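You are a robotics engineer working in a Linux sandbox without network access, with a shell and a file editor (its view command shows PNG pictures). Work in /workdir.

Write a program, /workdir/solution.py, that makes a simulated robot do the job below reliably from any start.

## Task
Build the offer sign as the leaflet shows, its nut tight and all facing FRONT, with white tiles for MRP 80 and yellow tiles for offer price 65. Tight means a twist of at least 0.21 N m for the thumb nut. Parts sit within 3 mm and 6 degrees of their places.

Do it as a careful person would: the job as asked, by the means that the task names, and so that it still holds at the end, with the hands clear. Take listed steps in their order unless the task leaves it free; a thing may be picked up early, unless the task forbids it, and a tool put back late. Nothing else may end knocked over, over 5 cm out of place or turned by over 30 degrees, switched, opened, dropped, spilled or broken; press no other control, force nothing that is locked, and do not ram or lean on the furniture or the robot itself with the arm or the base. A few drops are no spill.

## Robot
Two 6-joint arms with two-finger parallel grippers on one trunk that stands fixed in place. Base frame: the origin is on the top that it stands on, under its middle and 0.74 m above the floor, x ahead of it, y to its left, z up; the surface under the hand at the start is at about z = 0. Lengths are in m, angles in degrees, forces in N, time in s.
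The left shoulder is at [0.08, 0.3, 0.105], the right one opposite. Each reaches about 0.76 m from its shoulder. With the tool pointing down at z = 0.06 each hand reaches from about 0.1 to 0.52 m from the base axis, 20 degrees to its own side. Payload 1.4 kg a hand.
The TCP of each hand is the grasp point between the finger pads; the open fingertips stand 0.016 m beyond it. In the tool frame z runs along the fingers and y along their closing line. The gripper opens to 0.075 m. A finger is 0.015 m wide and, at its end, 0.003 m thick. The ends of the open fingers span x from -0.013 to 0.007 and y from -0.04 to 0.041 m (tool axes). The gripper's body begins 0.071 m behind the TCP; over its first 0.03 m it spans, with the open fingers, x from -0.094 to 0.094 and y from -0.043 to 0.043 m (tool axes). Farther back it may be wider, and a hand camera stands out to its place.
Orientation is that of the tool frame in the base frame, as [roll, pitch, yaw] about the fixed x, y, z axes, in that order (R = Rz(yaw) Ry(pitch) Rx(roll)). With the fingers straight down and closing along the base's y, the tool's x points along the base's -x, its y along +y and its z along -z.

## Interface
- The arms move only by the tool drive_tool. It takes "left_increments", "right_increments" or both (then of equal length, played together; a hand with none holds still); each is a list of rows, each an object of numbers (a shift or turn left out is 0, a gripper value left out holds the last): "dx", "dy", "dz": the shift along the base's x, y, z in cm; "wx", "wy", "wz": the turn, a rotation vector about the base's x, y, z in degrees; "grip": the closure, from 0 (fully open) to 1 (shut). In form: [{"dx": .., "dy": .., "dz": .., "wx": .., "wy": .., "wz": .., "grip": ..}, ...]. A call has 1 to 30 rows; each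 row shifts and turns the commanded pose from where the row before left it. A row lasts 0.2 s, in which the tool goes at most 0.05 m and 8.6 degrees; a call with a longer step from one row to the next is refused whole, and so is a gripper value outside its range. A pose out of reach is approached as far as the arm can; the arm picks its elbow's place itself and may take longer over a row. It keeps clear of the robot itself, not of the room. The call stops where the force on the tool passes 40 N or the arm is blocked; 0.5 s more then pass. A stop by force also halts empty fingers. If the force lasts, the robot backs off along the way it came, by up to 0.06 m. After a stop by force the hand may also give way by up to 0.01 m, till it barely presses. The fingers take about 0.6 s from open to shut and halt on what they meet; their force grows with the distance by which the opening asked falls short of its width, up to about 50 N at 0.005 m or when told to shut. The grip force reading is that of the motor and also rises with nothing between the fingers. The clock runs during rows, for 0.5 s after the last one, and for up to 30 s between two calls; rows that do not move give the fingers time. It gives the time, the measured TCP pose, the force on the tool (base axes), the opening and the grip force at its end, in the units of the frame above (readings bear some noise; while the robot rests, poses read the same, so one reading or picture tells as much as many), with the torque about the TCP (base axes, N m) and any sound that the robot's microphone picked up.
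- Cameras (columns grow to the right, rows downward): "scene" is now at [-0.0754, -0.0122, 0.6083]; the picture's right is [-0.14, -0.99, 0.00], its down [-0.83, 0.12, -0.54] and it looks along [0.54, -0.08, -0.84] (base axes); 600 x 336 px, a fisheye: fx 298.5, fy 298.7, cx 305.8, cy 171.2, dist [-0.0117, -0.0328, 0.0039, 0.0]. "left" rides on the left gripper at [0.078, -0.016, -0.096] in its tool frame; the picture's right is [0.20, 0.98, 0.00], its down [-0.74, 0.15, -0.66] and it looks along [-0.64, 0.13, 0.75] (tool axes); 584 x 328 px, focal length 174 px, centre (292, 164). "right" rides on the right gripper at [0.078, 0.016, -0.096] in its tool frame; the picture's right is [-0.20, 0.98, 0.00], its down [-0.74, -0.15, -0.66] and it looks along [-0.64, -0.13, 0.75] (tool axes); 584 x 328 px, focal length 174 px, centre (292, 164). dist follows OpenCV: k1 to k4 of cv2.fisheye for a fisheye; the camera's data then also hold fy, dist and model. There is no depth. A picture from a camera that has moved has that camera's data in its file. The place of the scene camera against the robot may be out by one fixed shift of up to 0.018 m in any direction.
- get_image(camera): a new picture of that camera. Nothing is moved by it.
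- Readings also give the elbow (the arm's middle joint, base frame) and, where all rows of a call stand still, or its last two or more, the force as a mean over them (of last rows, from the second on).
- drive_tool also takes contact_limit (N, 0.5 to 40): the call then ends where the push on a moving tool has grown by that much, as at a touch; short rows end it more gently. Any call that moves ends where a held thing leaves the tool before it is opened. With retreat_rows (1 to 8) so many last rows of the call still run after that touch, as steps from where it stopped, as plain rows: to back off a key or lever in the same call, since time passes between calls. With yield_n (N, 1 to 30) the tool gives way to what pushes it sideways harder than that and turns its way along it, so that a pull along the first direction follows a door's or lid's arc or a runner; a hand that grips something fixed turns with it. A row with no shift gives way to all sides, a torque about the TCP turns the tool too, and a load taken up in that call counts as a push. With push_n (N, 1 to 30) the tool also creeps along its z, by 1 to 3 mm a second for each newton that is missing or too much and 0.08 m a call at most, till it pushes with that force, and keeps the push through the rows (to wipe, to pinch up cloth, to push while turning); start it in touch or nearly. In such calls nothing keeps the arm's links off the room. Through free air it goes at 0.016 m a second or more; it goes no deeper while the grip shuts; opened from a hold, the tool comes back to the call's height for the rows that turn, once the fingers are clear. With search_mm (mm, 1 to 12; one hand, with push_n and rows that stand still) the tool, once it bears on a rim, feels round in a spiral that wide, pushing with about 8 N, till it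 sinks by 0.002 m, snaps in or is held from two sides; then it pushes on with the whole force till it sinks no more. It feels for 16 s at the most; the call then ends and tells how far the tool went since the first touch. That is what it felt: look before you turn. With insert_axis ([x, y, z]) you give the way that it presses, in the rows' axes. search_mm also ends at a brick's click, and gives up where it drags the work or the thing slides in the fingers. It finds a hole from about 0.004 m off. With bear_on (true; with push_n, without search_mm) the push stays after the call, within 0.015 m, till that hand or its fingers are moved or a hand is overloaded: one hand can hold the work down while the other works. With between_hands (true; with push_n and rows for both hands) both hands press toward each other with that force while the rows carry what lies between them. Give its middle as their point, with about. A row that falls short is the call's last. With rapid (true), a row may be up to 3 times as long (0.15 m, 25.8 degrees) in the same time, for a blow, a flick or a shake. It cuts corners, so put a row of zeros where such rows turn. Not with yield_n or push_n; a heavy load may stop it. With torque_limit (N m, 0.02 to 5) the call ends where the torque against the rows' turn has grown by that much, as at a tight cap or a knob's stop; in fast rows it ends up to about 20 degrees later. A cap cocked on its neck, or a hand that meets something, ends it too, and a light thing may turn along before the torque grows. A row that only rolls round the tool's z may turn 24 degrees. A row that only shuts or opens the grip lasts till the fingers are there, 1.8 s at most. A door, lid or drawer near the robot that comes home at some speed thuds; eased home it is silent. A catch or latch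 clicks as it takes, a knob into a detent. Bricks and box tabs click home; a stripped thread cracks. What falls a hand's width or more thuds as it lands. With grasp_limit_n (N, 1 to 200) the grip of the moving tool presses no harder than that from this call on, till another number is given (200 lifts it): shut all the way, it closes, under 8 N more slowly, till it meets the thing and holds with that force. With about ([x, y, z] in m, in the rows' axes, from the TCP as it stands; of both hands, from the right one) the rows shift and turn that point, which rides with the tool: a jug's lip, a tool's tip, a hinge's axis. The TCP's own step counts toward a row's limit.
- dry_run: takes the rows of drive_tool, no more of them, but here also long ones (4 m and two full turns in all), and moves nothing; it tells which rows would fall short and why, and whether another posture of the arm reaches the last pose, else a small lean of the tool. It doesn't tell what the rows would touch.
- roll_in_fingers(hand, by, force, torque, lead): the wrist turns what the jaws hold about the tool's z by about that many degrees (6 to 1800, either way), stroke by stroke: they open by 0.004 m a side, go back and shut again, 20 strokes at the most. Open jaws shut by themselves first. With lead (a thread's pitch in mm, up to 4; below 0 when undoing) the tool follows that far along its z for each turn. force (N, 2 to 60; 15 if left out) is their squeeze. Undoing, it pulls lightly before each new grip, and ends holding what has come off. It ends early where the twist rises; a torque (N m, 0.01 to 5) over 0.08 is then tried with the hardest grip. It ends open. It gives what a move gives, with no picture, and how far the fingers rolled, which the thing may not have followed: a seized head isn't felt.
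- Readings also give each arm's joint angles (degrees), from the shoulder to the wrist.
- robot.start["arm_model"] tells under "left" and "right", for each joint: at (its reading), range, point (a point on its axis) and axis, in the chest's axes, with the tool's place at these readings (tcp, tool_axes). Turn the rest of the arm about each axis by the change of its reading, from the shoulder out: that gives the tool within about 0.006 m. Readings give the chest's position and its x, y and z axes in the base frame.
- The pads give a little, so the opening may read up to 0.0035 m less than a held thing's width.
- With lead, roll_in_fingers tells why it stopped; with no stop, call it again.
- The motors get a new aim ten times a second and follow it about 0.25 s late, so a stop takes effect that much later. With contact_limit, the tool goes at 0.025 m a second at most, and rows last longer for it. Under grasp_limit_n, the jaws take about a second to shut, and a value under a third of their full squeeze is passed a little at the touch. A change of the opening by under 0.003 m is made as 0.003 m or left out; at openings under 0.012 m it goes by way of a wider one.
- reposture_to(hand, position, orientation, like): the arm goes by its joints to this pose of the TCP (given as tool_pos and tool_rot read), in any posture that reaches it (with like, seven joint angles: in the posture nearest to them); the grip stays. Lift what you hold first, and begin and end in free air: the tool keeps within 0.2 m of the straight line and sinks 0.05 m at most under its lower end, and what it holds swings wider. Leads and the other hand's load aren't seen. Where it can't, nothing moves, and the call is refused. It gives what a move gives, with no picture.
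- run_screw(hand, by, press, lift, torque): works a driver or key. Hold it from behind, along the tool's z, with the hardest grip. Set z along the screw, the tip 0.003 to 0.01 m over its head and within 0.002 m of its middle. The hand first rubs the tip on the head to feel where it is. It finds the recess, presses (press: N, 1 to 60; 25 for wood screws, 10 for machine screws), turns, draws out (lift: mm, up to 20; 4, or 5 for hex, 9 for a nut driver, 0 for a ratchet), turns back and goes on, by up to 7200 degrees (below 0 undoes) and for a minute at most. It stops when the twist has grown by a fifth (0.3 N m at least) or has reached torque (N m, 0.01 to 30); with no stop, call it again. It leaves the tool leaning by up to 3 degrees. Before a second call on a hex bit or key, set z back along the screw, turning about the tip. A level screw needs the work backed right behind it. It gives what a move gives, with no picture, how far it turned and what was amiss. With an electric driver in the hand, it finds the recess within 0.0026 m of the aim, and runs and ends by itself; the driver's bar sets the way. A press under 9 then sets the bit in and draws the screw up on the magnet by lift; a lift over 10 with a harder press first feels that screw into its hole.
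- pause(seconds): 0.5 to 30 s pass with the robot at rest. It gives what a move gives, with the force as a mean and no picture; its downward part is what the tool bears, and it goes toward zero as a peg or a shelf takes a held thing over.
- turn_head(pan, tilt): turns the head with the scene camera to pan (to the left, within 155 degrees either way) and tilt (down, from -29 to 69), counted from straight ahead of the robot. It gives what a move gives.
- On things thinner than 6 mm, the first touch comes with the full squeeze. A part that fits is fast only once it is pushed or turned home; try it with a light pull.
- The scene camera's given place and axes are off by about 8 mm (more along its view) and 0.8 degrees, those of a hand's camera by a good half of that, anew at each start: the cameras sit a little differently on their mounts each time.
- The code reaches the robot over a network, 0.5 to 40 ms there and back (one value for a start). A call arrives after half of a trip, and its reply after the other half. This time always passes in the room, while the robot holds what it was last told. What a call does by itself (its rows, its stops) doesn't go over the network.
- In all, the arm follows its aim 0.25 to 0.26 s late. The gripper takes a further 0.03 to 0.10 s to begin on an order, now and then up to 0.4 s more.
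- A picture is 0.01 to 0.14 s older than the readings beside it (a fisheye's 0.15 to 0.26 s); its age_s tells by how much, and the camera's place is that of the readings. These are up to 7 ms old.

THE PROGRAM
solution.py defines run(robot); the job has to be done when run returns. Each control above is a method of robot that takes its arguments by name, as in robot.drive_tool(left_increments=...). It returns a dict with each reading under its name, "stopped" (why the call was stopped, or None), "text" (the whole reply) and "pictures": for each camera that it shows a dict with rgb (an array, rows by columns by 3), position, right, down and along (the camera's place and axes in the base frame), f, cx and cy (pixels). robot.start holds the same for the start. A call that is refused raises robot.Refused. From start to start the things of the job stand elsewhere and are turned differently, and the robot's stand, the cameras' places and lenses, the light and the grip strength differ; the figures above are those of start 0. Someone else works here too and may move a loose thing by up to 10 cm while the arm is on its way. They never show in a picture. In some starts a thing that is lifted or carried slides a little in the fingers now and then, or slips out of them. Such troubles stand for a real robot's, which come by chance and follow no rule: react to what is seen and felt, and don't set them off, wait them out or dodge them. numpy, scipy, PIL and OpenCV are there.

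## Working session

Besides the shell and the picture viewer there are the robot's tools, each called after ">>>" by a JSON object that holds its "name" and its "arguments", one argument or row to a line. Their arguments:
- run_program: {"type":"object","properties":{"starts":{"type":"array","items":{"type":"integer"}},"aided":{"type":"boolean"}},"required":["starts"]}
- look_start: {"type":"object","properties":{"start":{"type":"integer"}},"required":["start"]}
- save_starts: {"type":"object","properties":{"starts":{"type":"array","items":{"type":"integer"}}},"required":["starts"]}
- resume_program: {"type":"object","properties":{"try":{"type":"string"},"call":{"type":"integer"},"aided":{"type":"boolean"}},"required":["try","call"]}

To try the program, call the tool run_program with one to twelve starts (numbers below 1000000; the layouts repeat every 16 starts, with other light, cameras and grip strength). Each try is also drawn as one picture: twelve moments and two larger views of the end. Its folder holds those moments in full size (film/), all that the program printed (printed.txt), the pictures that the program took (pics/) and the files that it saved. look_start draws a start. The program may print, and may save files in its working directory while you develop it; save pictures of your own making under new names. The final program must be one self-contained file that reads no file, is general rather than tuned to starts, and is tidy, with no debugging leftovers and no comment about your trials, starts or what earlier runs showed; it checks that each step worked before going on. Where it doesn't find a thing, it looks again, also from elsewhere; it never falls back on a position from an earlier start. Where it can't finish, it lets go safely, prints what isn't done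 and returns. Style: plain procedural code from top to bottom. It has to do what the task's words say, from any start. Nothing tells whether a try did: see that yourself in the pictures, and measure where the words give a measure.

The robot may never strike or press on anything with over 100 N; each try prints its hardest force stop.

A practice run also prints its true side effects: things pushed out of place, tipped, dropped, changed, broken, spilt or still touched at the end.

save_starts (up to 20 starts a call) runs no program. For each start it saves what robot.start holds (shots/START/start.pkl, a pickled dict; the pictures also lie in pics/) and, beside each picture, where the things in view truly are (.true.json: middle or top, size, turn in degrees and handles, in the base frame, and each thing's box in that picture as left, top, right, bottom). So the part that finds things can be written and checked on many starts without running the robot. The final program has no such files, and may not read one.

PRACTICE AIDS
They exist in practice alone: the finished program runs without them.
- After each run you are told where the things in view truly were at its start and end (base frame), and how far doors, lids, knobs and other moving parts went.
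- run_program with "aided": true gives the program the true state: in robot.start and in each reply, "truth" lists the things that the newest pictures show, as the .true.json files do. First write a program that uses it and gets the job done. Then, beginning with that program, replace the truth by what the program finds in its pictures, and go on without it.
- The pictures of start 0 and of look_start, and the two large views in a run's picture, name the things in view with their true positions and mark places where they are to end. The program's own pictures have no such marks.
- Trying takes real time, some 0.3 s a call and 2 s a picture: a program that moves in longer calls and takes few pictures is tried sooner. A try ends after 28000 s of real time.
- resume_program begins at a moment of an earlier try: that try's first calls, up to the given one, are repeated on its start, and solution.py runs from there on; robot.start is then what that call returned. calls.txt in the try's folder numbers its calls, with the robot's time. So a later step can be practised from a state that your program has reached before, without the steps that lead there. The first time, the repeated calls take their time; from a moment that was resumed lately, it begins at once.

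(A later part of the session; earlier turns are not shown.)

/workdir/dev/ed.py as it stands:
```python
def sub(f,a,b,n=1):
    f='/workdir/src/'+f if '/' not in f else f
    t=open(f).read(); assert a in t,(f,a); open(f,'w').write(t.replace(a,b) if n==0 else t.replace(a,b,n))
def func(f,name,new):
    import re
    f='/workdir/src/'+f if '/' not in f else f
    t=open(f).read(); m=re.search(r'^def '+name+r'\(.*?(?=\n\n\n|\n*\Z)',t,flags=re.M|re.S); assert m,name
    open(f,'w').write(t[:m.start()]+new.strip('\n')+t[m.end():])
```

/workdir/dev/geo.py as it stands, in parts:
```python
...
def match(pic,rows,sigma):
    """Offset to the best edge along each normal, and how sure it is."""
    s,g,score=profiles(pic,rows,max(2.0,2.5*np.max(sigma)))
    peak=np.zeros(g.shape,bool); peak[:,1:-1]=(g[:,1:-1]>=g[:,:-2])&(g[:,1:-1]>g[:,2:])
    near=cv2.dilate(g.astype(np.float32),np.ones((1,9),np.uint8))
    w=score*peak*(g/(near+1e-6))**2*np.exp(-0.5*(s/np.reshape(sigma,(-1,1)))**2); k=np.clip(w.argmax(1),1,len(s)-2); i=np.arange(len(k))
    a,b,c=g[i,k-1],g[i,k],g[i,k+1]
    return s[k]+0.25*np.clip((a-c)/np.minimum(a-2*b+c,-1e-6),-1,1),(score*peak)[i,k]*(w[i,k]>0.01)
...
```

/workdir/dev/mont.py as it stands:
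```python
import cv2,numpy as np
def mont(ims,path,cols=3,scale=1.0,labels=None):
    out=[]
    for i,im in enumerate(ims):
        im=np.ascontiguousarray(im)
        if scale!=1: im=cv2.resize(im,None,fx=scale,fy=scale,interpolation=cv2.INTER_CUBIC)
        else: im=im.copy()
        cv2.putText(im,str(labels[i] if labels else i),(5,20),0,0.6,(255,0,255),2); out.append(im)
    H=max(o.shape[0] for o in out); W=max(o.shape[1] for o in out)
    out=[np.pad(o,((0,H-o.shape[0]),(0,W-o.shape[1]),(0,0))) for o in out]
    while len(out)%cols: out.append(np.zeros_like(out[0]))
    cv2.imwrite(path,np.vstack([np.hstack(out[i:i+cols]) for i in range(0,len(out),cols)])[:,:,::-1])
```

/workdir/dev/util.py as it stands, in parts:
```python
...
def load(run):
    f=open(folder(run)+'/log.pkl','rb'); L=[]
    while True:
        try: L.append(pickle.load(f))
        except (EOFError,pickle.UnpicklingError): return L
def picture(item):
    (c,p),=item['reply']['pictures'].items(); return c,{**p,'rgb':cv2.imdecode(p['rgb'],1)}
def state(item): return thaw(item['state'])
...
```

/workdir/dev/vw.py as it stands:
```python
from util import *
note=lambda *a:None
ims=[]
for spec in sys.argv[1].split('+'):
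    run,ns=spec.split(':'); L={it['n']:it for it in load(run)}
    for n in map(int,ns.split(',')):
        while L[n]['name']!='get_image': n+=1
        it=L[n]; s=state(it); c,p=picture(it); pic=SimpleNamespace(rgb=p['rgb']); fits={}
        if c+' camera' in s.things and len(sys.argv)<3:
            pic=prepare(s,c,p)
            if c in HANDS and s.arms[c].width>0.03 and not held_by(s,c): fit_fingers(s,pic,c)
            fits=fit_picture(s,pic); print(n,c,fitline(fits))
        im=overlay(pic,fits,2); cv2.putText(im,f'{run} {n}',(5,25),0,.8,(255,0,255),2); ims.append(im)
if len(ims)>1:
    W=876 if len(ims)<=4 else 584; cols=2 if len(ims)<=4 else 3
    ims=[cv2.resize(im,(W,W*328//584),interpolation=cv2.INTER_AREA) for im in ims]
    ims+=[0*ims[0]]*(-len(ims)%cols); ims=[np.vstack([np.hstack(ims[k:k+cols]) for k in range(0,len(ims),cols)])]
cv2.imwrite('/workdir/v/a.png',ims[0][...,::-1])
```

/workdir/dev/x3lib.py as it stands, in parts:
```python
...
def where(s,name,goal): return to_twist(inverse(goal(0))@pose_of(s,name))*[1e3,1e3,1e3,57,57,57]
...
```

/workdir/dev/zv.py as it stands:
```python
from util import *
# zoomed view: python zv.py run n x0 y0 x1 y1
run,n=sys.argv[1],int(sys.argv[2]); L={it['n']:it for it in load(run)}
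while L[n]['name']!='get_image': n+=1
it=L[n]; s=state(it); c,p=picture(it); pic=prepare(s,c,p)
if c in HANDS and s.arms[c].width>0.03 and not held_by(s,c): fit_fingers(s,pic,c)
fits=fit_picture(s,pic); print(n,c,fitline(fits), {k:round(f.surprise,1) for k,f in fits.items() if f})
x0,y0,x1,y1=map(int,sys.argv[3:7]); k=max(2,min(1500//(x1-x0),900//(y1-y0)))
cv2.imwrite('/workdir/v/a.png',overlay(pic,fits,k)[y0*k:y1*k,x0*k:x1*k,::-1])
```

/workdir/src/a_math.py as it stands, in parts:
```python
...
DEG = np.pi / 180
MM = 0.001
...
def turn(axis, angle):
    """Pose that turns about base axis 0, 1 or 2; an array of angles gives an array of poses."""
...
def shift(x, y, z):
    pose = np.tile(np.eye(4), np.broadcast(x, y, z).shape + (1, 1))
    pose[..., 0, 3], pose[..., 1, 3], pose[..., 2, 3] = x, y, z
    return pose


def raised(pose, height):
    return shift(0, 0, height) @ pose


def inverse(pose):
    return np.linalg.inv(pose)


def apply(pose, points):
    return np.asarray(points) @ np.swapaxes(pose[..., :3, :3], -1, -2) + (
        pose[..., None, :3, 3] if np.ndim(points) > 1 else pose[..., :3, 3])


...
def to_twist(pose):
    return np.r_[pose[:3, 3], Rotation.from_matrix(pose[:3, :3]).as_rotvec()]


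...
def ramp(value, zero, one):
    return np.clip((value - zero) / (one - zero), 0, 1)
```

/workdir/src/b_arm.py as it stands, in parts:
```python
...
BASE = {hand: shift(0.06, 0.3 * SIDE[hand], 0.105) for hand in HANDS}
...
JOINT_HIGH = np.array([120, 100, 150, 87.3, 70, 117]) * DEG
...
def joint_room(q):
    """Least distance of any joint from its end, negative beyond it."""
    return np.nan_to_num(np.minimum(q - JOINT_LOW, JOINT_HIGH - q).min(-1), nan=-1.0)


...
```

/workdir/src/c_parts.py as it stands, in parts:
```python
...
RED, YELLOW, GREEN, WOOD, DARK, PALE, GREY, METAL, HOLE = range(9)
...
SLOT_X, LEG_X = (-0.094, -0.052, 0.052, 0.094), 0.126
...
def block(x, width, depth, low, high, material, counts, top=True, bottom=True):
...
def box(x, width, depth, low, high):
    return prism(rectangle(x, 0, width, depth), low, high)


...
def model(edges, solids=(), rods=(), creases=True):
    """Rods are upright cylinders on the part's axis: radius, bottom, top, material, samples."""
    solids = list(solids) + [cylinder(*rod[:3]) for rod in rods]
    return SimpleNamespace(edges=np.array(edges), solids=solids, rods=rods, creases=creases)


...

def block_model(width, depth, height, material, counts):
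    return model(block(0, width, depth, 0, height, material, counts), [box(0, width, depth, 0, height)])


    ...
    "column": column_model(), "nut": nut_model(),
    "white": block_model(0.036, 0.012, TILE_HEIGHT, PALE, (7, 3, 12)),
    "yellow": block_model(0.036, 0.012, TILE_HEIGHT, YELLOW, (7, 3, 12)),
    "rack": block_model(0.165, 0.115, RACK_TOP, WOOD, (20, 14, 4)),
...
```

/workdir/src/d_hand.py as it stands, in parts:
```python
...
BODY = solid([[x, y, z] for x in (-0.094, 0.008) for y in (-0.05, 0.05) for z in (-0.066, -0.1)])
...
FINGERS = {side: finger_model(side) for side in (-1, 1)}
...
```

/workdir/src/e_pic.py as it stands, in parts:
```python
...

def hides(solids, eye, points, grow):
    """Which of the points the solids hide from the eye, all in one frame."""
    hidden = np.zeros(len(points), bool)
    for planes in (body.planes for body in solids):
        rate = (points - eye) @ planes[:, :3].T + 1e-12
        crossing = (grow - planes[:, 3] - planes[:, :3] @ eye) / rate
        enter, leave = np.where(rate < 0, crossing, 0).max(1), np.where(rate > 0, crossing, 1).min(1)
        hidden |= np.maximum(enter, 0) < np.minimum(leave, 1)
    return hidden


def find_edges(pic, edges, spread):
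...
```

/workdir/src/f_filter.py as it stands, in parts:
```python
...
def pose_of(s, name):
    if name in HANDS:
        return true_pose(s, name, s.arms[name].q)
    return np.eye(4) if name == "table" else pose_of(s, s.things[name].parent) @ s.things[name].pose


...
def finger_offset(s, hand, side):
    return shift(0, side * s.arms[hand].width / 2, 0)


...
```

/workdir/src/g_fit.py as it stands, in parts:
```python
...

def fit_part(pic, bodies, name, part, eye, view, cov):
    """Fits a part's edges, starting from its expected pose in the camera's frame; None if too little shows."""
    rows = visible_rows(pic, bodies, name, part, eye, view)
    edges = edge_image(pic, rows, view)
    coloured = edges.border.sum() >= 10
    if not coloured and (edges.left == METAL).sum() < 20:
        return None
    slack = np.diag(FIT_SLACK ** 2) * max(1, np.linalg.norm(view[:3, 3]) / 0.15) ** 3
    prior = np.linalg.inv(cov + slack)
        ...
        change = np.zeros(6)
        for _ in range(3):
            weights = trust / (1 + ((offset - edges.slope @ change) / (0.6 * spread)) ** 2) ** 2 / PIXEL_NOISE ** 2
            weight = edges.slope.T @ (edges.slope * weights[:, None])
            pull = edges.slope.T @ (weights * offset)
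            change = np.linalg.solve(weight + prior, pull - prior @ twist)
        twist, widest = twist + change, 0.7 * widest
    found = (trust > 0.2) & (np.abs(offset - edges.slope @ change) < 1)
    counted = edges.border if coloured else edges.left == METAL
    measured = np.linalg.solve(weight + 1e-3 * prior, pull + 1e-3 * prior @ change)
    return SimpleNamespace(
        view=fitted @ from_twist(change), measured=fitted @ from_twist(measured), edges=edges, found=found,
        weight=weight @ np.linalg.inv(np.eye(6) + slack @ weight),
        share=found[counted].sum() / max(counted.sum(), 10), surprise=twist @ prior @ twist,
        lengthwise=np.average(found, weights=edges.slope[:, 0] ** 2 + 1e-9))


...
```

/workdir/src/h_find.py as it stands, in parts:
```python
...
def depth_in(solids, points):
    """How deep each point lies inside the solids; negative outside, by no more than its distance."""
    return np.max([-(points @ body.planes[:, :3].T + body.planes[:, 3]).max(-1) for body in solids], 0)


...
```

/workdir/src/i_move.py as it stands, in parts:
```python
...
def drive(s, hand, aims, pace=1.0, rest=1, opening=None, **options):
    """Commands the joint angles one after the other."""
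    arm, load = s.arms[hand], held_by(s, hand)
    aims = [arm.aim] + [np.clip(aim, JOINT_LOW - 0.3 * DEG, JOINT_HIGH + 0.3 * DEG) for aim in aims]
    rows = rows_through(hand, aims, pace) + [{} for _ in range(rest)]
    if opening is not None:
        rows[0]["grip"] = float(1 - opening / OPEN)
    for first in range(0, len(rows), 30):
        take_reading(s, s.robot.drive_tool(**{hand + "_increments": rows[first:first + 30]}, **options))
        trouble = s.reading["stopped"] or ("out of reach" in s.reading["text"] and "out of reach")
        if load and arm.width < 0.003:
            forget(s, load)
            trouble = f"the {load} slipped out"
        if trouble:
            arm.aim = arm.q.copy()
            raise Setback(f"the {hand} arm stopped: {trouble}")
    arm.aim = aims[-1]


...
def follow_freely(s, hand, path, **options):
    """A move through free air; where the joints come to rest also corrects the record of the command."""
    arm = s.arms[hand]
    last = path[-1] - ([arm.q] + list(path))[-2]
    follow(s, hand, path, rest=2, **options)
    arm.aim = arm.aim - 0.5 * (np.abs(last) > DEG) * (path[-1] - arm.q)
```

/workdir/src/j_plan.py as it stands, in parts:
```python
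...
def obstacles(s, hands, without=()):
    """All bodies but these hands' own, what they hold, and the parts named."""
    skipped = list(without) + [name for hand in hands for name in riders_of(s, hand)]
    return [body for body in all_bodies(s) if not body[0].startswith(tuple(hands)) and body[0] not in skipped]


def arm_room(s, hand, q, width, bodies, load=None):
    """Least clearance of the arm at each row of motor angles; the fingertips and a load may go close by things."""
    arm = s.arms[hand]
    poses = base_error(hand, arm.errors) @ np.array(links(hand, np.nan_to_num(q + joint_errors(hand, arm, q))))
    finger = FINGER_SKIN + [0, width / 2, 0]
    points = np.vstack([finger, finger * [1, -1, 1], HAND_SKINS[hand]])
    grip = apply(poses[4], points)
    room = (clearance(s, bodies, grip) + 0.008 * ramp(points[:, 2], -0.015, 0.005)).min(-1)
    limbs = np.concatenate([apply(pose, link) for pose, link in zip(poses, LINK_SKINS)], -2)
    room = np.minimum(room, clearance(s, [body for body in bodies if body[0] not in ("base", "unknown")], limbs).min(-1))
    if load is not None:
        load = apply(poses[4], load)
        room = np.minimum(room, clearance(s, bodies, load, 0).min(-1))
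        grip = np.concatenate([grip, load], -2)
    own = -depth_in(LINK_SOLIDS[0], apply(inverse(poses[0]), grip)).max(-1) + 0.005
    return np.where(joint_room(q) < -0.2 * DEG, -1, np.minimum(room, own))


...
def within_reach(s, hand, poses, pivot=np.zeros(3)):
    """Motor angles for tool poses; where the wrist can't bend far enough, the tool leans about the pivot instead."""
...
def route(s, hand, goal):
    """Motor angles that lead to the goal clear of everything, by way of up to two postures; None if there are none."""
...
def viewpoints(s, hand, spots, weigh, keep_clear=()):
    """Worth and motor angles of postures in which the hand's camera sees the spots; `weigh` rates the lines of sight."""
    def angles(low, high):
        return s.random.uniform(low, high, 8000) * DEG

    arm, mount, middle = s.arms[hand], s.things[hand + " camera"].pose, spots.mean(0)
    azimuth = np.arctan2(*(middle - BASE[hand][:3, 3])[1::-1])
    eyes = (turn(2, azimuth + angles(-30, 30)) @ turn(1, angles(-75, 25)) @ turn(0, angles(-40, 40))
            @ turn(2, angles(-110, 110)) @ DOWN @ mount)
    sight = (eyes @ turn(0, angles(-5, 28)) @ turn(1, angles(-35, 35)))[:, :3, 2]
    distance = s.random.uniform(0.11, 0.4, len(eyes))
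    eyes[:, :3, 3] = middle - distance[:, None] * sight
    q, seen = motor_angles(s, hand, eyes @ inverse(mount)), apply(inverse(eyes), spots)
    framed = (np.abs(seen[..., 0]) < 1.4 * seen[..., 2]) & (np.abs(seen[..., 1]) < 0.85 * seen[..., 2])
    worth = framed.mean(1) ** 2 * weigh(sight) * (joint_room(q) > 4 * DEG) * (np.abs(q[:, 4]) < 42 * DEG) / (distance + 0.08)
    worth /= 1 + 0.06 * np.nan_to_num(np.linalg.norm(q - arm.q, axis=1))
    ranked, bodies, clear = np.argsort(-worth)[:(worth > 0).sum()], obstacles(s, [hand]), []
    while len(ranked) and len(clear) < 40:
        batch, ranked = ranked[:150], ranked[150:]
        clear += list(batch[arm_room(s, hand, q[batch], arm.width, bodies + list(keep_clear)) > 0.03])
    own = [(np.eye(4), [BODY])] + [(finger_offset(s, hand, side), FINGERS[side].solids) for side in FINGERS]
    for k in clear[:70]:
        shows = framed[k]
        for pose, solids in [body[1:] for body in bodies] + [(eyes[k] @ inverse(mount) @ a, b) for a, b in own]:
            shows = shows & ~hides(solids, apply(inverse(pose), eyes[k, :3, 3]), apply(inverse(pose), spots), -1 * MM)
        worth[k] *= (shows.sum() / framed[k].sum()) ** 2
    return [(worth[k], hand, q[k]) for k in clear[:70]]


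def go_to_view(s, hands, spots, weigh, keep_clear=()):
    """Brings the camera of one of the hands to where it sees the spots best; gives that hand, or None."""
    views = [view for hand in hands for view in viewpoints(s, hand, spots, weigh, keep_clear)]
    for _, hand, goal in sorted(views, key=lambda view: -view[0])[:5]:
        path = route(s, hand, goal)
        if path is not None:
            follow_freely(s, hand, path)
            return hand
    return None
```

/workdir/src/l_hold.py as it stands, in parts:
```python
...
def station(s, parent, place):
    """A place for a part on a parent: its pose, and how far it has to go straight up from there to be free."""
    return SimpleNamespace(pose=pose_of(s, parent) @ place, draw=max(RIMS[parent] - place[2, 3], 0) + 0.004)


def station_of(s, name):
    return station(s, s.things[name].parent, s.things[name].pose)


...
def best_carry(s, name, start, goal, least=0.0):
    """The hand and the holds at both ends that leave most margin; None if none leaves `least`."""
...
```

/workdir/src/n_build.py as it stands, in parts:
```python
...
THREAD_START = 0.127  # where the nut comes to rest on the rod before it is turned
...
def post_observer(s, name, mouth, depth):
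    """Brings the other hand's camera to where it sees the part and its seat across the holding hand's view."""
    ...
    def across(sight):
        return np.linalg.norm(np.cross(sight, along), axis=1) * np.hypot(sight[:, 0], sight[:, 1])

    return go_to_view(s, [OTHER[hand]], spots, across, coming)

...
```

```bash
cd /workdir && f() { grep -v "look\|found\|read tile\|CHECK\|slid\|stroke right -75 0.[01]" $1 | sed 's/  */ /g' | cut -c1-140; }; f runs/022_start12/notes.txt | grep -v "lower.*-[3-9][0-9]\." | tail -62; cd dev; python - <<'E'
from util import *
import collections
for run in ('22/1','22/12','22/13'):
    c=collections.Counter()
    for it in load(run):
        r=it['reply']
        for k in r:
            if 'sound' in k or 'hear' in k: c[(k,str(r[k]))]+=1
        for l in r['text'].split('\n'):
            if not re.match(r'(left_|right_|time_s|chest|head pan)',l): c[re.sub(r'[\d.]+','#',l)[:110]]+=1
    print(run,c.most_common(12))
E
```

```text
#94 95s lower right -105 [ 1. 0.6 -103.8 0.1 -0.1 0.2] F=[-0.1 -0.4 2.6] T=[-0.08, 0.0, 0.06] w=24.7
#95 96s lower right -122 [ 1.1 0.1 -119.8 0.1 -0. 0.3] F=[ 0.8 -0.1 2.8] T=[-0.09, 0.04, 0.09] w=24.7
#100 100s placed column [ 0.1 -0.1 -0.1 0.1 0.4 0. ] err [ 2.2 1.9 -0.1 -0. ]
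#103 104s PICK rail right 1 [ 0. 0. 22.5 11. -0. 179.7]
#114 111s lifted right F=[-2.2 -0.4 -4.8] T=[0.04, -0.04, -0.01] w=27.9
#128 137s lined rail [-0.3 0.2 -0. -0.4 -0.2 -0. ] err [ 1.4 1.7 0. -0.1]
#130 139s lined rail [-0.4 0.2 -0. -0.4 -0.2 0. ] err [ 1.4 1.7 -0. -0. ]
#131 140s dip right [-0.7 0.2 -4.7 -0. -1.2 -0. ] F=[-1.3 -1.4 -0.4] T=[0.0, 0.0, 0.07] w=27.9
#133 143s lower right -12.6 [ -0.2 1. -15.1 0. -0.4 -0.4] F=[2.7 5.4 2.1] T=[-0.02, 0.08, 0.09] w=27.9
#134 145s NOT IN rail [-17.19]
#144 160s lined rail [-0. 0.5 -0.4 -0.3 -0.6 -0.2] err [ 1.4 1.3 -0.4 -0.2]
#147 162s lined rail [-0.2 0.3 -0.4 -0.4 -0.5 -0.5] err [ 1.2 1.6 -0.4 0.5]
#148 164s dip right [-0.8 0.5 -3.5 -0.1 -1.2 -0.5] F=[-0.7 -0.8 0.4] T=[-0.07, 0.04, -0.01] w=27.9
#150 167s lower right -11.3 [ -0.4 0.8 -13.3 -0.3 -0.3 -0.4] F=[2.4 5.4 2.6] T=[-0.06, 0.08, 0.0] w=27.9
#151 169s NOT IN rail [-17.18]
#167 185s lined rail [-0.2 0.4 0.1 -0.6 -0.2 -0.4] err [1.4 1.5 0.1 0.6]
#170 188s lined rail [-0.2 0.2 0.1 -0.7 -0.3 -0.4] err [1.2 1.7 0.1 0.6]
#171 190s dip right [-0.9 0.5 -4.6 -0.3 -1.3 -0.4] F=[-1.3 -2.1 -0.6] T=[0.01, 0.01, 0.01] w=27.9
#173 192s lower right -12.2 [ -1. 0.8 -14.1 -0.3 -0.4 -0.4] F=[2.8 5.6 2.3] T=[-0.02, 0.07, 0.07] w=27.9
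#180 200s placed rail [ 0. 0.3 -0.3 -0.3 0. -0.2] err [ 1.6 1.5 -0.2 -0.3]
#183 204s PICK nut left 1 [ 0. 0. 19.5 -1.4 -6.9 -22.5]
#193 211s lifted left F=[-0.5 -0.1 -3.9] T=[-0.04, -0.05, -0.02] w=30.6
#202 220s lined nut [ 0.6 0.3 -1.2 -0.3 0.1 1. ] err [ 1.9 0.5 -0.2 0. ]
#213 229s lined nut [ 0.3 0.3 -0.7 -0.1 0.1 2.4] err [ 2.1 0.7 -0.7 0. ]
#214 230s dip left [ 0.8 0.6 -4.6 -0.6 0.5 2.5] F=[-0.6 3.5 -0.5] T=[0.02, 0.01, 0.01] w=30.6
#216 232s lower left -11 [ 0.5 0.3 -8.9 0.1 -0.2 0.3] F=[ 1.6 -8.8 6.1] T=[0.3, -0.13, 0.1] w=30.6
#220 234s placed nut [ 0.1 -0.1 0.2 0.1 0. -0. ] err [1.2 0.9 0.2 0. ]
#330 424s stroke right -25 0.37 F=[0.6 6. 2.8] T=[0.0, 0.07, 0.37] w=30.8
#337 430s stroke right 28 0.55 F=[-1.6 0.6 0.5] T=[-0.14, 0.05, 0.55] w=30.2
#344 436s nut nut [ 0. -0. 119.7 0. 0. 0. ] [-0. 0.6 85.6 0.1 0. -0.2] err [ 1.1 0.9 -0.2 0. ]
#346 438s PICK tile 2 right 1 [ 0. 0. 53. 21.9 -0. 178.7]
#355 445s lifted right F=[-0.2 0.5 -3.9] T=[0.0, -0.05, 0.01] w=11.1
#365 459s lined tile 2 [-0.4 -0.2 0.8 0. -0.2 0.1] err [ 1.6 1.7 2.5 -0.3]
#367 460s lined tile 2 [-0.4 -0.2 0.8 0. -0.3 0. ] err [ 1.5 1.7 2.5 -0.3]
#368 461s dip right [-0.8 -0.2 -5.7 0.4 -1.4 -0. ] F=[-2.2 -4.8 -2.5] T=[0.03, -0.01, 0.08] w=11.1
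#370 463s lower right -13.8 [ -0.3 0.1 -13.1 0. -0.3 -0. ] F=[2.5 6.1 5.8] T=[-0.08, 0.03, 0.02] w=11.1
#371 464s lower right -18 [ -0.5 0.3 -13.8 -0.2 0.6 -0.1] F=[2.1 5.9 6.8] T=[-0.14, 0.14, 0.04] w=11.1
#376 467s placed tile 2 [ 0. -0. 0.1 0.3 0.1 -0.2] err [ 1.5 1.4 -0.2 -0.5]
#377 468s SETBACK the left arm stopped: out of reach
#380 471s PICK tile 0 right 0.933 [ 0. 0. 53. 11. -0. 179.7]
#388 476s lifted right F=[-0.8 1. -3.9] T=[0.0, -0.05, -0.03] w=11.1
#398 488s lined tile 0 [-0.5 -0.7 0.5 -0.2 -0.3 0.5] err [1.5 1.7 3.2 0.2]
#402 491s lined tile 0 [ 0.2 -0.4 -0.3 -0.1 -0.4 0.6] err [1.3 2. 2.5 0.2]
#403 492s dip right [-0.1 0.1 -4.4 0.3 -1.2 0.6] F=[-1.2 -2.6 -0.7] T=[-0.07, 0.0, -0.01] w=11.1
#405 493s lower right -12.4 [ 1.8 0.4 -12.9 0.1 -0.9 0.4] F=[2.4 6. 4.6] T=[-0.12, 0.08, 0.09] w=11.1
#406 494s lower right -18 [ 1.8 0.4 -12.9 -0.2 0.1 0.4] F=[2.7 5.2 7.3] T=[-0.15, 0.1, 0.06] w=11.1
#406 494s NOT IN tile 0 [-12.91]
#413 502s lined tile 0 [-0.5 -0.1 0.2 -0.1 -0.3 -0.3] err [1. 0.4 3. 0.3]
#422 507s lined tile 0 [-0.6 -0.7 0.1 -0.3 -0.3 -0.2] err [ 0.6 0.8 2.9 -0.6]
#425 509s lined tile 0 [ 0.5 -0.2 -1. -0.2 -0.6 -0.2] err [ 0.2 0.7 3.8 -0.6]
#426 511s dip right [ 0.2 -0.2 1.8 -0.2 -0.2 -0.2] F=[-2.2 -6.3 0.8] T=[0.08, -0.07, 0.0] w=11.1
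#427 511s NOT IN tile 0 [1.38]
#434 519s lined tile 0 [-0.2 -0.6 0.1 0.1 -0.1 0. ] err [ 1.4 1.3 2.9 -0.3]
#437 521s lined tile 0 [-0.3 -0.2 0.1 0.2 0.3 0.3] err [ 1.8 1.2 2.9 -0.1]
#438 522s dip right [ 1.1 0.3 -3.7 0.6 -0.8 0.3] F=[-1.3 -2.9 -0.6] T=[0.02, 0.0, 0.0] w=11.1
#440 524s lower right -11.7 [ 1.7 0. -12.2 0.1 -0.8 -0. ] F=[1.2 6.4 4.4] T=[-0.11, -0.03, 0.01] w=11.1
#441 525s lower right -18 [ 1.6 0.5 -12.5 -0.2 0.4 -0.1] F=[0.9 5. 6.8] T=[-0.18, 0.06, 0.03] w=11.1
#441 525s NOT IN tile 0 [-12.49]
#442 526s SETBACK the tile 0 doesn't go in
#448 538s SETBACK the left arm stopped: out of reach
#449 540s SETBACK the left arm stopped: out of reach
#449 540s SETBACK a pose is out of reach
22/1 [("right joints allow a turn about the tool's z of: [#, -#]", 456), ('taken', 225), ("left joints allow a turn about the tool's z of: [#, -#]", 139), ('right hand out of reach, approached as far as the arm can: row # (row #: joint # at its end (# is at the shoul', 1), ("right joints allow a turn about the tool's z of: [#, #]", 1)]
22/12 [("right joints allow a turn about the tool's z of: [#, -#]", 275), ('taken', 107), ("left joints allow a turn about the tool's z of: [#, -#]", 63), ("left joints allow a turn about the tool's z of: [#, #]", 3), ("left hand out of reach, approached as far as the arm can: row # (row #: the arm can't take that pose from this", 2), ('left hand out of reach, approached as far as the arm can: row # (row #: joint # at its end (# is at the should', 1)]
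22/13 [('taken', 51), ("right joints allow a turn about the tool's z of: [#, -#]", 47), ("left joints allow a turn about the tool's z of: [#, -#]", 42), ("right hand out of reach, approached as far as the arm can: row # (row #: the arm can't take that pose from thi", 1), ("right joints allow a turn about the tool's z of: [#, #]", 1)]
```

```bash
cd /workdir/dev; python vw.py 22/12:397,398,366,367; grep "^#39[0-9]\|^#40[0-4]" ../runs/022_start12/notes.txt | cut -c1-150
```

```text
397 right foot:1.00 rail:1.00 rack:1.00 stan:1.00 head:0.88 nut:0.42! t0:0.77 t1:1.00 t3:0.96 t4:0.95
398 left foot:0.89 rail:0.89 stan:0.86 head:0.78 nut:0.70 colu:0.84 t0:0.50 t2:0.64
366 right foot:0.93 rail:0.97 rack:1.00 stan:1.00 head:0.95 t0:1.00 t2:0.74 t3:0.95
367 left foot:0.88 rail:0.88 stan:0.96 head:0.52 nut:0.65 colu:0.84 t0:0.53 t1:0.71 t2:0.81 t5:0.65
#390 479s    look right foot:1.00 rail:1.00 rack:1.00 stan:1.00 head:0.88 nut:0.42! t0:0.85 t1:1.00 t3:0.93 t4:0.96
#392 484s    look left  foot:0.91 rail:0.87 stan:0.86 head:0.76 nut:0.70 colu:0.92 t0:0.53 t1:0.94 t2:0.64
#393 485s    look left  foot:0.95 rail:0.81 stan:0.86 head:0.78 nut:0.70 colu:0.92 t0:0.60 t1:0.88 t2:0.64
#397 487s    look right foot:1.00 rail:1.00 rack:1.00 stan:1.00 head:0.88 nut:0.42! t0:0.77 t1:1.00 t3:0.96 t4:0.95
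#398 488s    look left  foot:0.89 rail:0.89 stan:0.86 head:0.78 nut:0.70 colu:0.84 t0:0.50 t2:0.64
#398 488s lined tile 0 [-0.5 -0.7  0.5 -0.2 -0.3  0.5] err [1.5 1.7 3.2 0.2]
#401 490s    look right foot:1.00 rail:0.96 rack:1.00 stan:1.00 head:0.88 nut:0.42! t0:0.80 t1:1.00 t3:0.93 t4:0.95
#402 491s    look left  foot:0.91 rail:0.90 stan:0.91 head:0.76 nut:0.70 colu:0.84 t0:0.56 t2:0.64
#402 491s lined tile 0 [ 0.2 -0.4 -0.3 -0.1 -0.4  0.6] err [1.3 2.  2.5 0.2]
#402 491s CHECKPOINT e00
#403 492s dip right [-0.1  0.1 -4.4  0.3 -1.2  0.6] F=[-1.2 -2.6 -0.7] T=[-0.07, 0.0, -0.01] w=11.1
#404 492s    look left  foot:0.92 rail:0.87 stan:0.86 head:0.78 nut:0.70 colu:0.84 t0:0.61 t2:0.64
```

View /workdir/v/a.png

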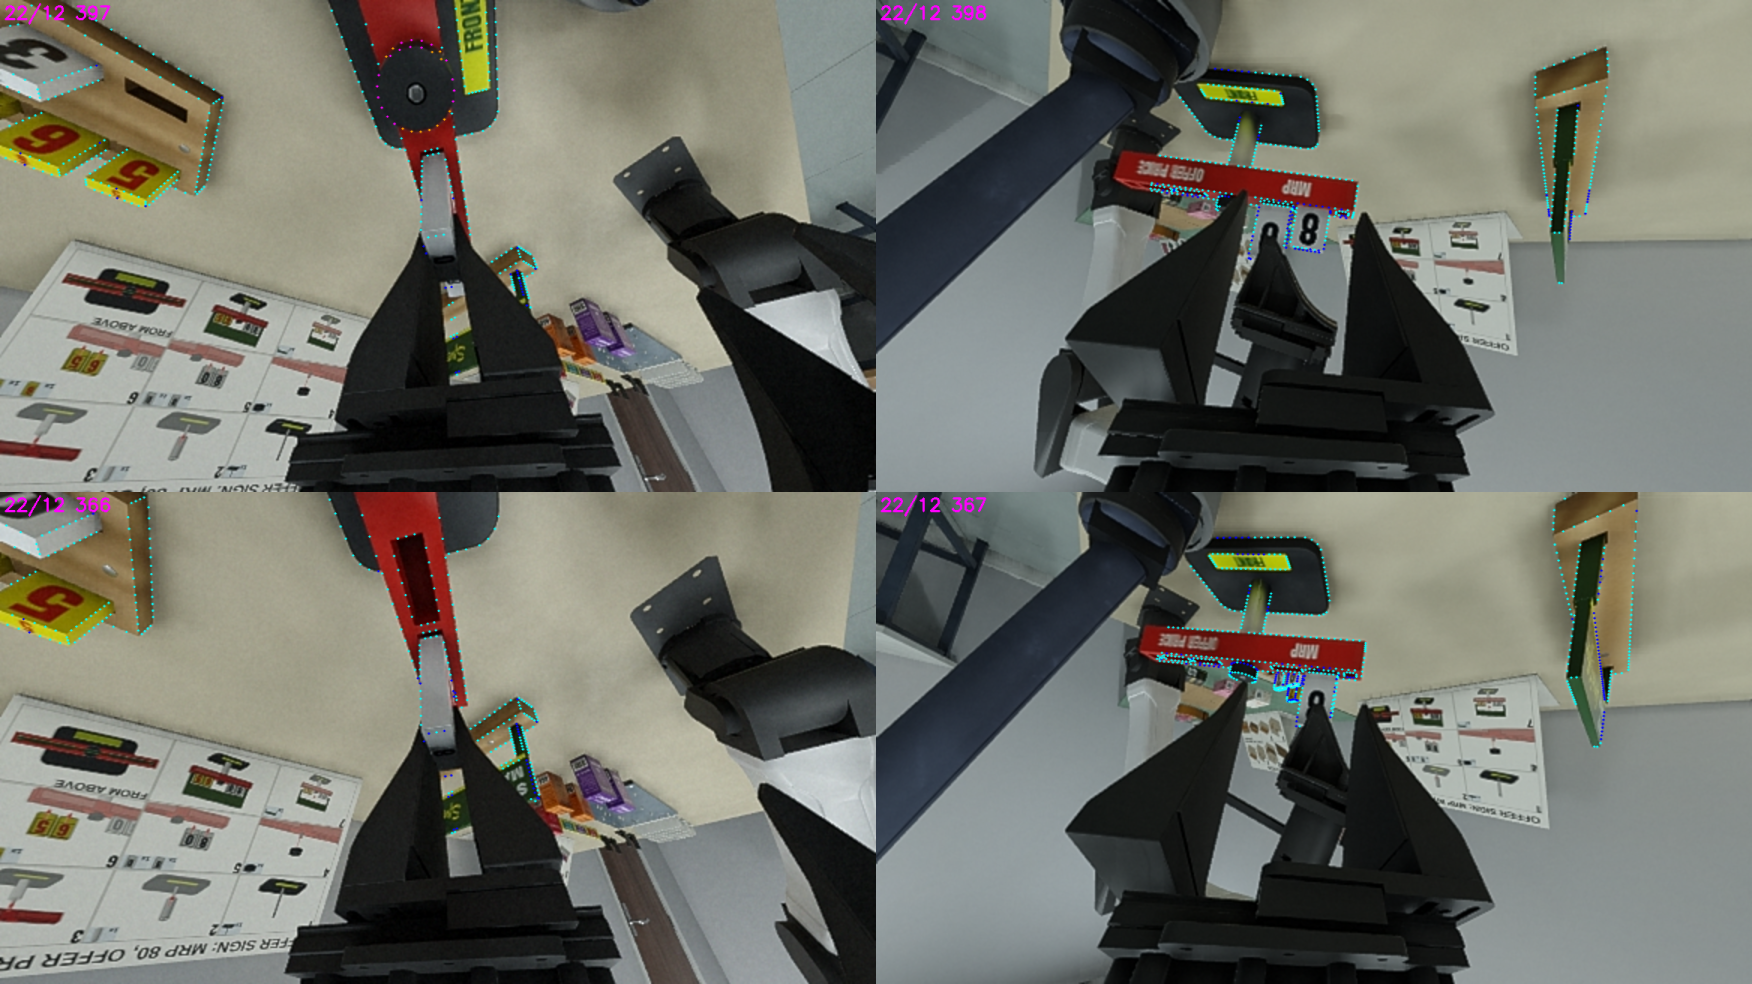

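```bash
cd /workdir/dev; python zv.py 22/12 366 240 70 340 200; cp ../v/a.png ../v/b.png; python zv.py 22/12 392 220 105 330 185; python - <<'E'
import cv2,numpy as np
a=cv2.imread('/workdir/v/a.png');b=cv2.imread('/workdir/v/b.png'); h=min(a.shape[0],b.shape[0])
cv2.imwrite('/workdir/v/a.png',np.hstack([b[:h],cv2.resize(a,None,fx=h/a.shape[0],fy=h/a.shape[0])[:h]]))
E
```

```text
366 right foot:0.93 rail:0.97 rack:1.00 stan:1.00 head:0.95 t0:1.00 t2:0.74 t3:0.95 {'foot': np.float64(0.0), 'rail': np.float64(0.0), 'rack': np.float64(0.1), 'stand': np.float64(0.0), 'header': np.float64(0.1), 'tile 0': np.float64(0.1), 'tile 2': np.float64(0.0), 'tile 3': np.float64(0.0)}
392 left foot:0.91 rail:0.87 stan:0.86 head:0.76 nut:0.70 colu:0.92 t0:0.53 t1:0.94 t2:0.64 {'foot': np.float64(0.0), 'rail': np.float64(0.2), 'stand': np.float64(0.1), 'header': np.float64(0.2), 'nut': np.float64(0.0), 'column': np.float64(0.0), 'tile 0': np.float64(0.9), 'tile 1': np.float64(0.0), 'tile 2': np.float64(0.0)}
```

View /workdir/v/a.png

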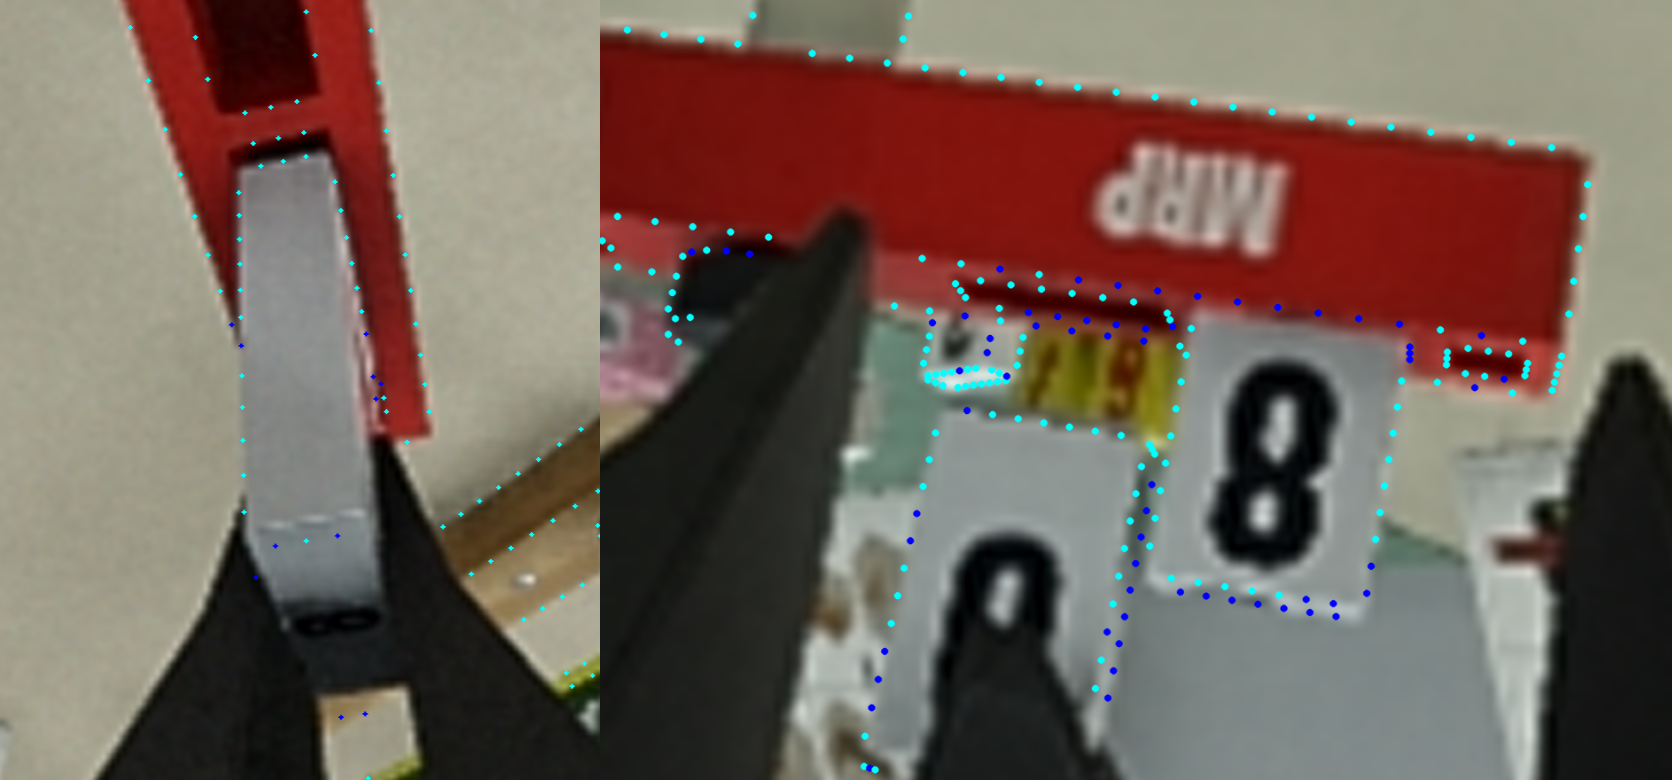

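```bash
cd /workdir/dev && python - <<'E'
from ed import *
sub('c_parts.py','''def block_model(width, depth, height, material, counts):
    return model(block(0, width, depth, 0, height, material, counts), [box(0, width, depth, 0, height)])''',
'''def block_model(width, depth, height, material, counts, chamfer=0.0):
    return model(block(0, width, depth, chamfer, height, material, counts), [box(0, width, depth, 0, height)])''')
sub('c_parts.py','PALE, (7, 3, 12))','PALE, (7, 3, 12), 0.003)')
sub('c_parts.py','YELLOW, (7, 3, 12))','YELLOW, (7, 3, 12), 0.003)')
func('e_pic.py','hides','''
def hides(solids, eye, points, grow):
    """Which of the points the solids hide from the eye, all in one frame; eyes and points broadcast."""
    hidden = False
    for planes in (body.planes for body in solids):
        rate = (points - eye) @ planes[:, :3].T + 1e-12
        crossing = (grow - planes[:, 3] - eye @ planes[:, :3].T) / rate
        enter, leave = np.where(rate < 0, crossing, 0).max(-1), np.where(rate > 0, crossing, 1).min(-1)
        hidden = hidden | (np.maximum(enter, 0) < np.minimum(leave, 1))
    return hidden
''')
sub('g_fit.py','''def fit_part(''','''def distinctness(edges):
    """How much each edge sample counts: less where they crowd, and little beside a band too thin to show its colour."""
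    gaps = edges.pixel[:, None] - edges.pixel
    distance, across = np.linalg.norm(gaps, axis=2), np.abs(np.einsum("nmi,ni->nm", gaps, edges.normal))
    thin = (np.abs(edges.normal @ edges.normal.T) > 0.97) & (across > 0.4) & (across < 2.5) & (distance < 6)
    return np.where(thin.any(1), 0.25, 1) / np.maximum((distance < 2).sum(1) / 2, 1)


def fit_part(''')
sub('g_fit.py','counted = edges.border if coloured else edges.left == METAL','counted = (edges.border if coloured else edges.left == METAL) * distinctness(edges)')
sub('g_fit.py','share=found[counted].sum() / max(counted.sum(), 10)','share=found @ counted / max(counted.sum(), 5)')
sub('i_move.py','JOINT_LOW - 0.3 * DEG, JOINT_HIGH + 0.3 * DEG) for aim','JOINT_LOW - 0.5 * DEG, JOINT_HIGH + 0.5 * DEG) for aim')
sub('i_move.py','''            arm.aim = arm.q.copy()
''','''            arm.aim = arm.q + arm.sticks.mean(0)
            if "joint 4 at its end" in s.reading["text"] and arm.q[3] > 0:
                arm.aim[3] = JOINT_HIGH[3] + DEG
''')
sub('i_move.py','''    """A move through free air; where the joints come to rest also corrects the record of the command."""''','''    """A move through free air; where the joints come to rest also tells how far they sag."""''')
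sub('i_move.py','arm.aim = arm.aim - 0.5 * (np.abs(last) > DEG) * (path[-1] - arm.q)','arm.sticks += 0.5 * (np.abs(last) > DEG) * np.clip(arm.aim - arm.q - arm.sticks[1 * (last > 0), range(6)], -DEG, DEG)')
sub('j_plan.py','''    return np.where(joint_room(q) < -0.2 * DEG, -1, np.minimum(room, own))''','''    outward = apply(turn(2, -np.nan_to_num(q[..., 0])) @ inverse(BASE[hand]) @ poses[3], np.zeros(3))[..., 0]
    return np.where((joint_room(q) < -0.2 * DEG) | (outward < 0.05), -1, np.minimum(room, own))''')
t=open('/workdir/src/j_plan.py').read()
a=t.index('    framed = (np.abs(seen'); b=t.index('def go_to_view')
t=t[:a]+'''    worth = weigh(sight) * (joint_room(q) > 4 * DEG) * (np.abs(q[:, 4]) < 42 * DEG) / (distance + 0.08)
    q, eyes, seen, worth = (values[worth > 0] for values in (q, eyes, seen, worth))
    shows = (np.abs(seen[..., 0]) < 1.4 * seen[..., 2]) & (np.abs(seen[..., 1]) < 0.85 * seen[..., 2])
    for pose, solids in [(np.eye(4), [BODY])] + [(finger_offset(s, hand, side), FINGERS[side].solids) for side in FINGERS]:
        shows &= ~hides(solids, (inverse(pose) @ mount)[:3, 3], apply(inverse(pose) @ mount, seen), 3 * MM)
    bodies, views = obstacles(s, [hand]), []
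    for _, pose, solids in bodies:
        if depth_in(solids, apply(inverse(pose), middle)) > -0.25:
            shows &= ~hides(solids, (inverse(pose) @ eyes)[:, None, :3, 3], apply(inverse(pose), spots), -1 * MM)
    worth *= shows.mean(1) ** 2 / (1 + 0.06 * np.linalg.norm(q - arm.q, axis=1))
    ranked = np.argsort(-worth)[:(worth > 0).sum()]
    while len(ranked) and len(views) < 6:
        batch, ranked = ranked[:100], ranked[100:]
        clear = batch[arm_room(s, hand, q[batch], arm.width, bodies + list(keep_clear)) > 0.028]
        views += [(worth[k], hand, q[k]) for k in clear]
    return views


'''+t[b:]
open('/workdir/src/j_plan.py','w').write(t)
sub('n_build.py','''np.hypot(sight[:, 0], sight[:, 1])

    return go_to_view''','''np.hypot(sight[:, 0], sight[:, 1]) * ramp(-sight[:, 2], 0, 0.45)

    return go_to_view''')
E
cat > k5.py <<'E'
from util import *
L={it['n']:it for it in load('22/1')}
s=state(L[384]); c,p=picture(L[384]); 
name='nut'; carry=best_carry(s,name,station_of(s,name),station(s,'foot',shift(0,0,THREAD_START))); h=carry.hand
print(h,carry.margin,carry.hover,to_twist(pose_of(s,'nut'))*U,to_twist(pose_of(s,'foot'))*U)
for hv in (0,0.02,0.04,carry.hover,0.1,0.14):
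    q=within_reach(s,h,raised(pose_of(s,name)@carry.hold,hv)); print(hv,q/DEG,[arm_room(s,h,q,w,obstacles(s,[h])) for w in (0.055,s.arms[h].width)],route(s,h,q) is not None)
for n,name,parent,seat,depth in ((409,'nut','foot',shift(0,0,.127),.009),(594,'tile 2','rail',shift(SLOT_X[0],0,.018),.016),(770,'header','rail',shift(0,0,.018),.016)):
    s=state(L[n]); follow_freely=lambda s,h,path: setattr(s.arms[h],'q',path[-1]); t0=time.time()
    mouth=pose_of(s,parent)@raised(seat,depth); o=post_observer(s,name,mouth,depth); d=(mouth-pose_of(s,o+' camera'))[:3,3]; print(name,o,s.arms[o].q/DEG,d*1e3,np.linalg.norm(d),time.time()-t0)
E
python k5.py; python vw.py 22/1:411,595,735,813+22/12:366,392,397
```

```text
411 right foot:0.81 rail:0.96 rack:0.50 stan:0.70 head:0.67 colu:0.97 t0:0.87 t3:0.96 t4:0.93
596 left foot:1.00 rail:0.89 nut:0.46 colu:0.94 t2:0.44! t3:0.59 t4:0.22! t5:0.07!
736 left rail:1.00 stan:0.81 head:0.39!
813 right foot:0.78 rail:0.64 rack:0.77 stan:0.96 head:0.73 nut:0.66 t0:0.57 t1:0.83 t3:0.71 t4:1.00 t5:0.96
366 right foot:0.93 rail:0.97 rack:1.00 stan:1.00 head:0.98 t0:1.00 t2:0.61 t3:0.95
392 left foot:0.91 rail:0.96 stan:0.88 head:0.76 nut:0.66 colu:0.92 t0:0.66 t1:1.00 t2:0.82
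397 right foot:1.00 rail:1.00 rack:1.00 stan:1.00 head:0.90 nut:0.42! t0:0.69 t1:1.00 t3:0.96 t4:0.95Traceback (most recent call last):
  File "/workdir/dev/k5.py", line 3, in <module>
    s=state(L[384]); c,p=picture(L[384]);
  File "/workdir/dev/util.py", line 24, in state
    def state(item): return thaw(item['state'])
                            ~~~~^^^^^^^^^^^^^^^
  File "/workdir/dev/hook.py", line 56, in thaw
    s=pickle.loads(data)
TypeError: a bytes-like object is required, not 'NoneType'
```

```bash
cd /workdir/dev && sed -i 's/s=state(L\[384\]); c,p=picture(L\[384\]); /s=state(L[385])/' k5.py && python k5.py
```

```text
left 0.42145056530313385 0.06 [190.46  65.74  -0.07  -0.01   0.01  -0.  ] [ 180.77  -55.61    0.01    0.01    0.04 -123.87]
0 [-84.07  -0.35 135.88  40.68 -21.38  96.44] [array(0.01), array(0.01)] False
0.02 [-83.97  -2.84 133.1   45.91 -21.38  96.55] [array(0.01), array(0.01)] False
0.04 [-83.86  -4.87 130.    50.99 -21.38  96.66] [array(0.02), array(0.02)] True
0.06 [-83.76  -6.46 126.62  55.92 -21.37  96.77] [array(0.02), array(0.02)] False
0.1 [-83.55  -8.4  119.01  65.38 -21.36  96.99] [array(0.02), array(0.02)] True
0.14 [-83.35  -8.84 110.28  74.48 -21.35  97.2 ] [array(0.02), array(0.02)] TrueTraceback (most recent call last):
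  File "/workdir/dev/k5.py", line 10, in <module>
    mouth=pose_of(s,parent)@raised(seat,depth); o=post_observer(s,name,mouth,depth); d=(mouth-pose_of(s,o+' camera'))[:3,3]; print(name,o,s.arms[o].q/DEG,d*1e3,np.linalg.norm(d),time.time()-t0)
                                                  ~~~~~~~~~~~~~^^^^^^^^^^^^^^^^^^^^
  File "/workdir/src/n_build.py", line 41, in post_observer
    return go_to_view(s, [OTHER[hand]], spots, across, coming)
  File "/workdir/src/j_plan.py", line 185, in go_to_view
    follow_freely(s, hand, path)
    ~~~~~~~~~~~~~^^^^^^^^^^^^^^^
  File "/workdir/src/i_move.py", line 115, in follow_freely
    follow(s, hand, path, rest=2, **options)
    ~~~~~~^^^^^^^^^^^^^^^^^^^^^^^^^^^^^^^^^^
  File "/workdir/src/i_move.py", line 108, in follow
    drive(s, hand, with_lead(s.arms[hand], path), **options)
    ~~~~~^^^^^^^^^^^^^^^^^^^^^^^^^^^^^^^^^^^^^^^^^^^^^^^^^^^
  File "/workdir/src/i_move.py", line 40, in drive
    take_reading(s, s.robot.drive_tool(**{hand + "_increments": rows[first:first + 30]}, **options))
                    ^^^^^^^^^^^^^^^^^^
AttributeError: 'NoneType' object has no attribute 'drive_tool'
```

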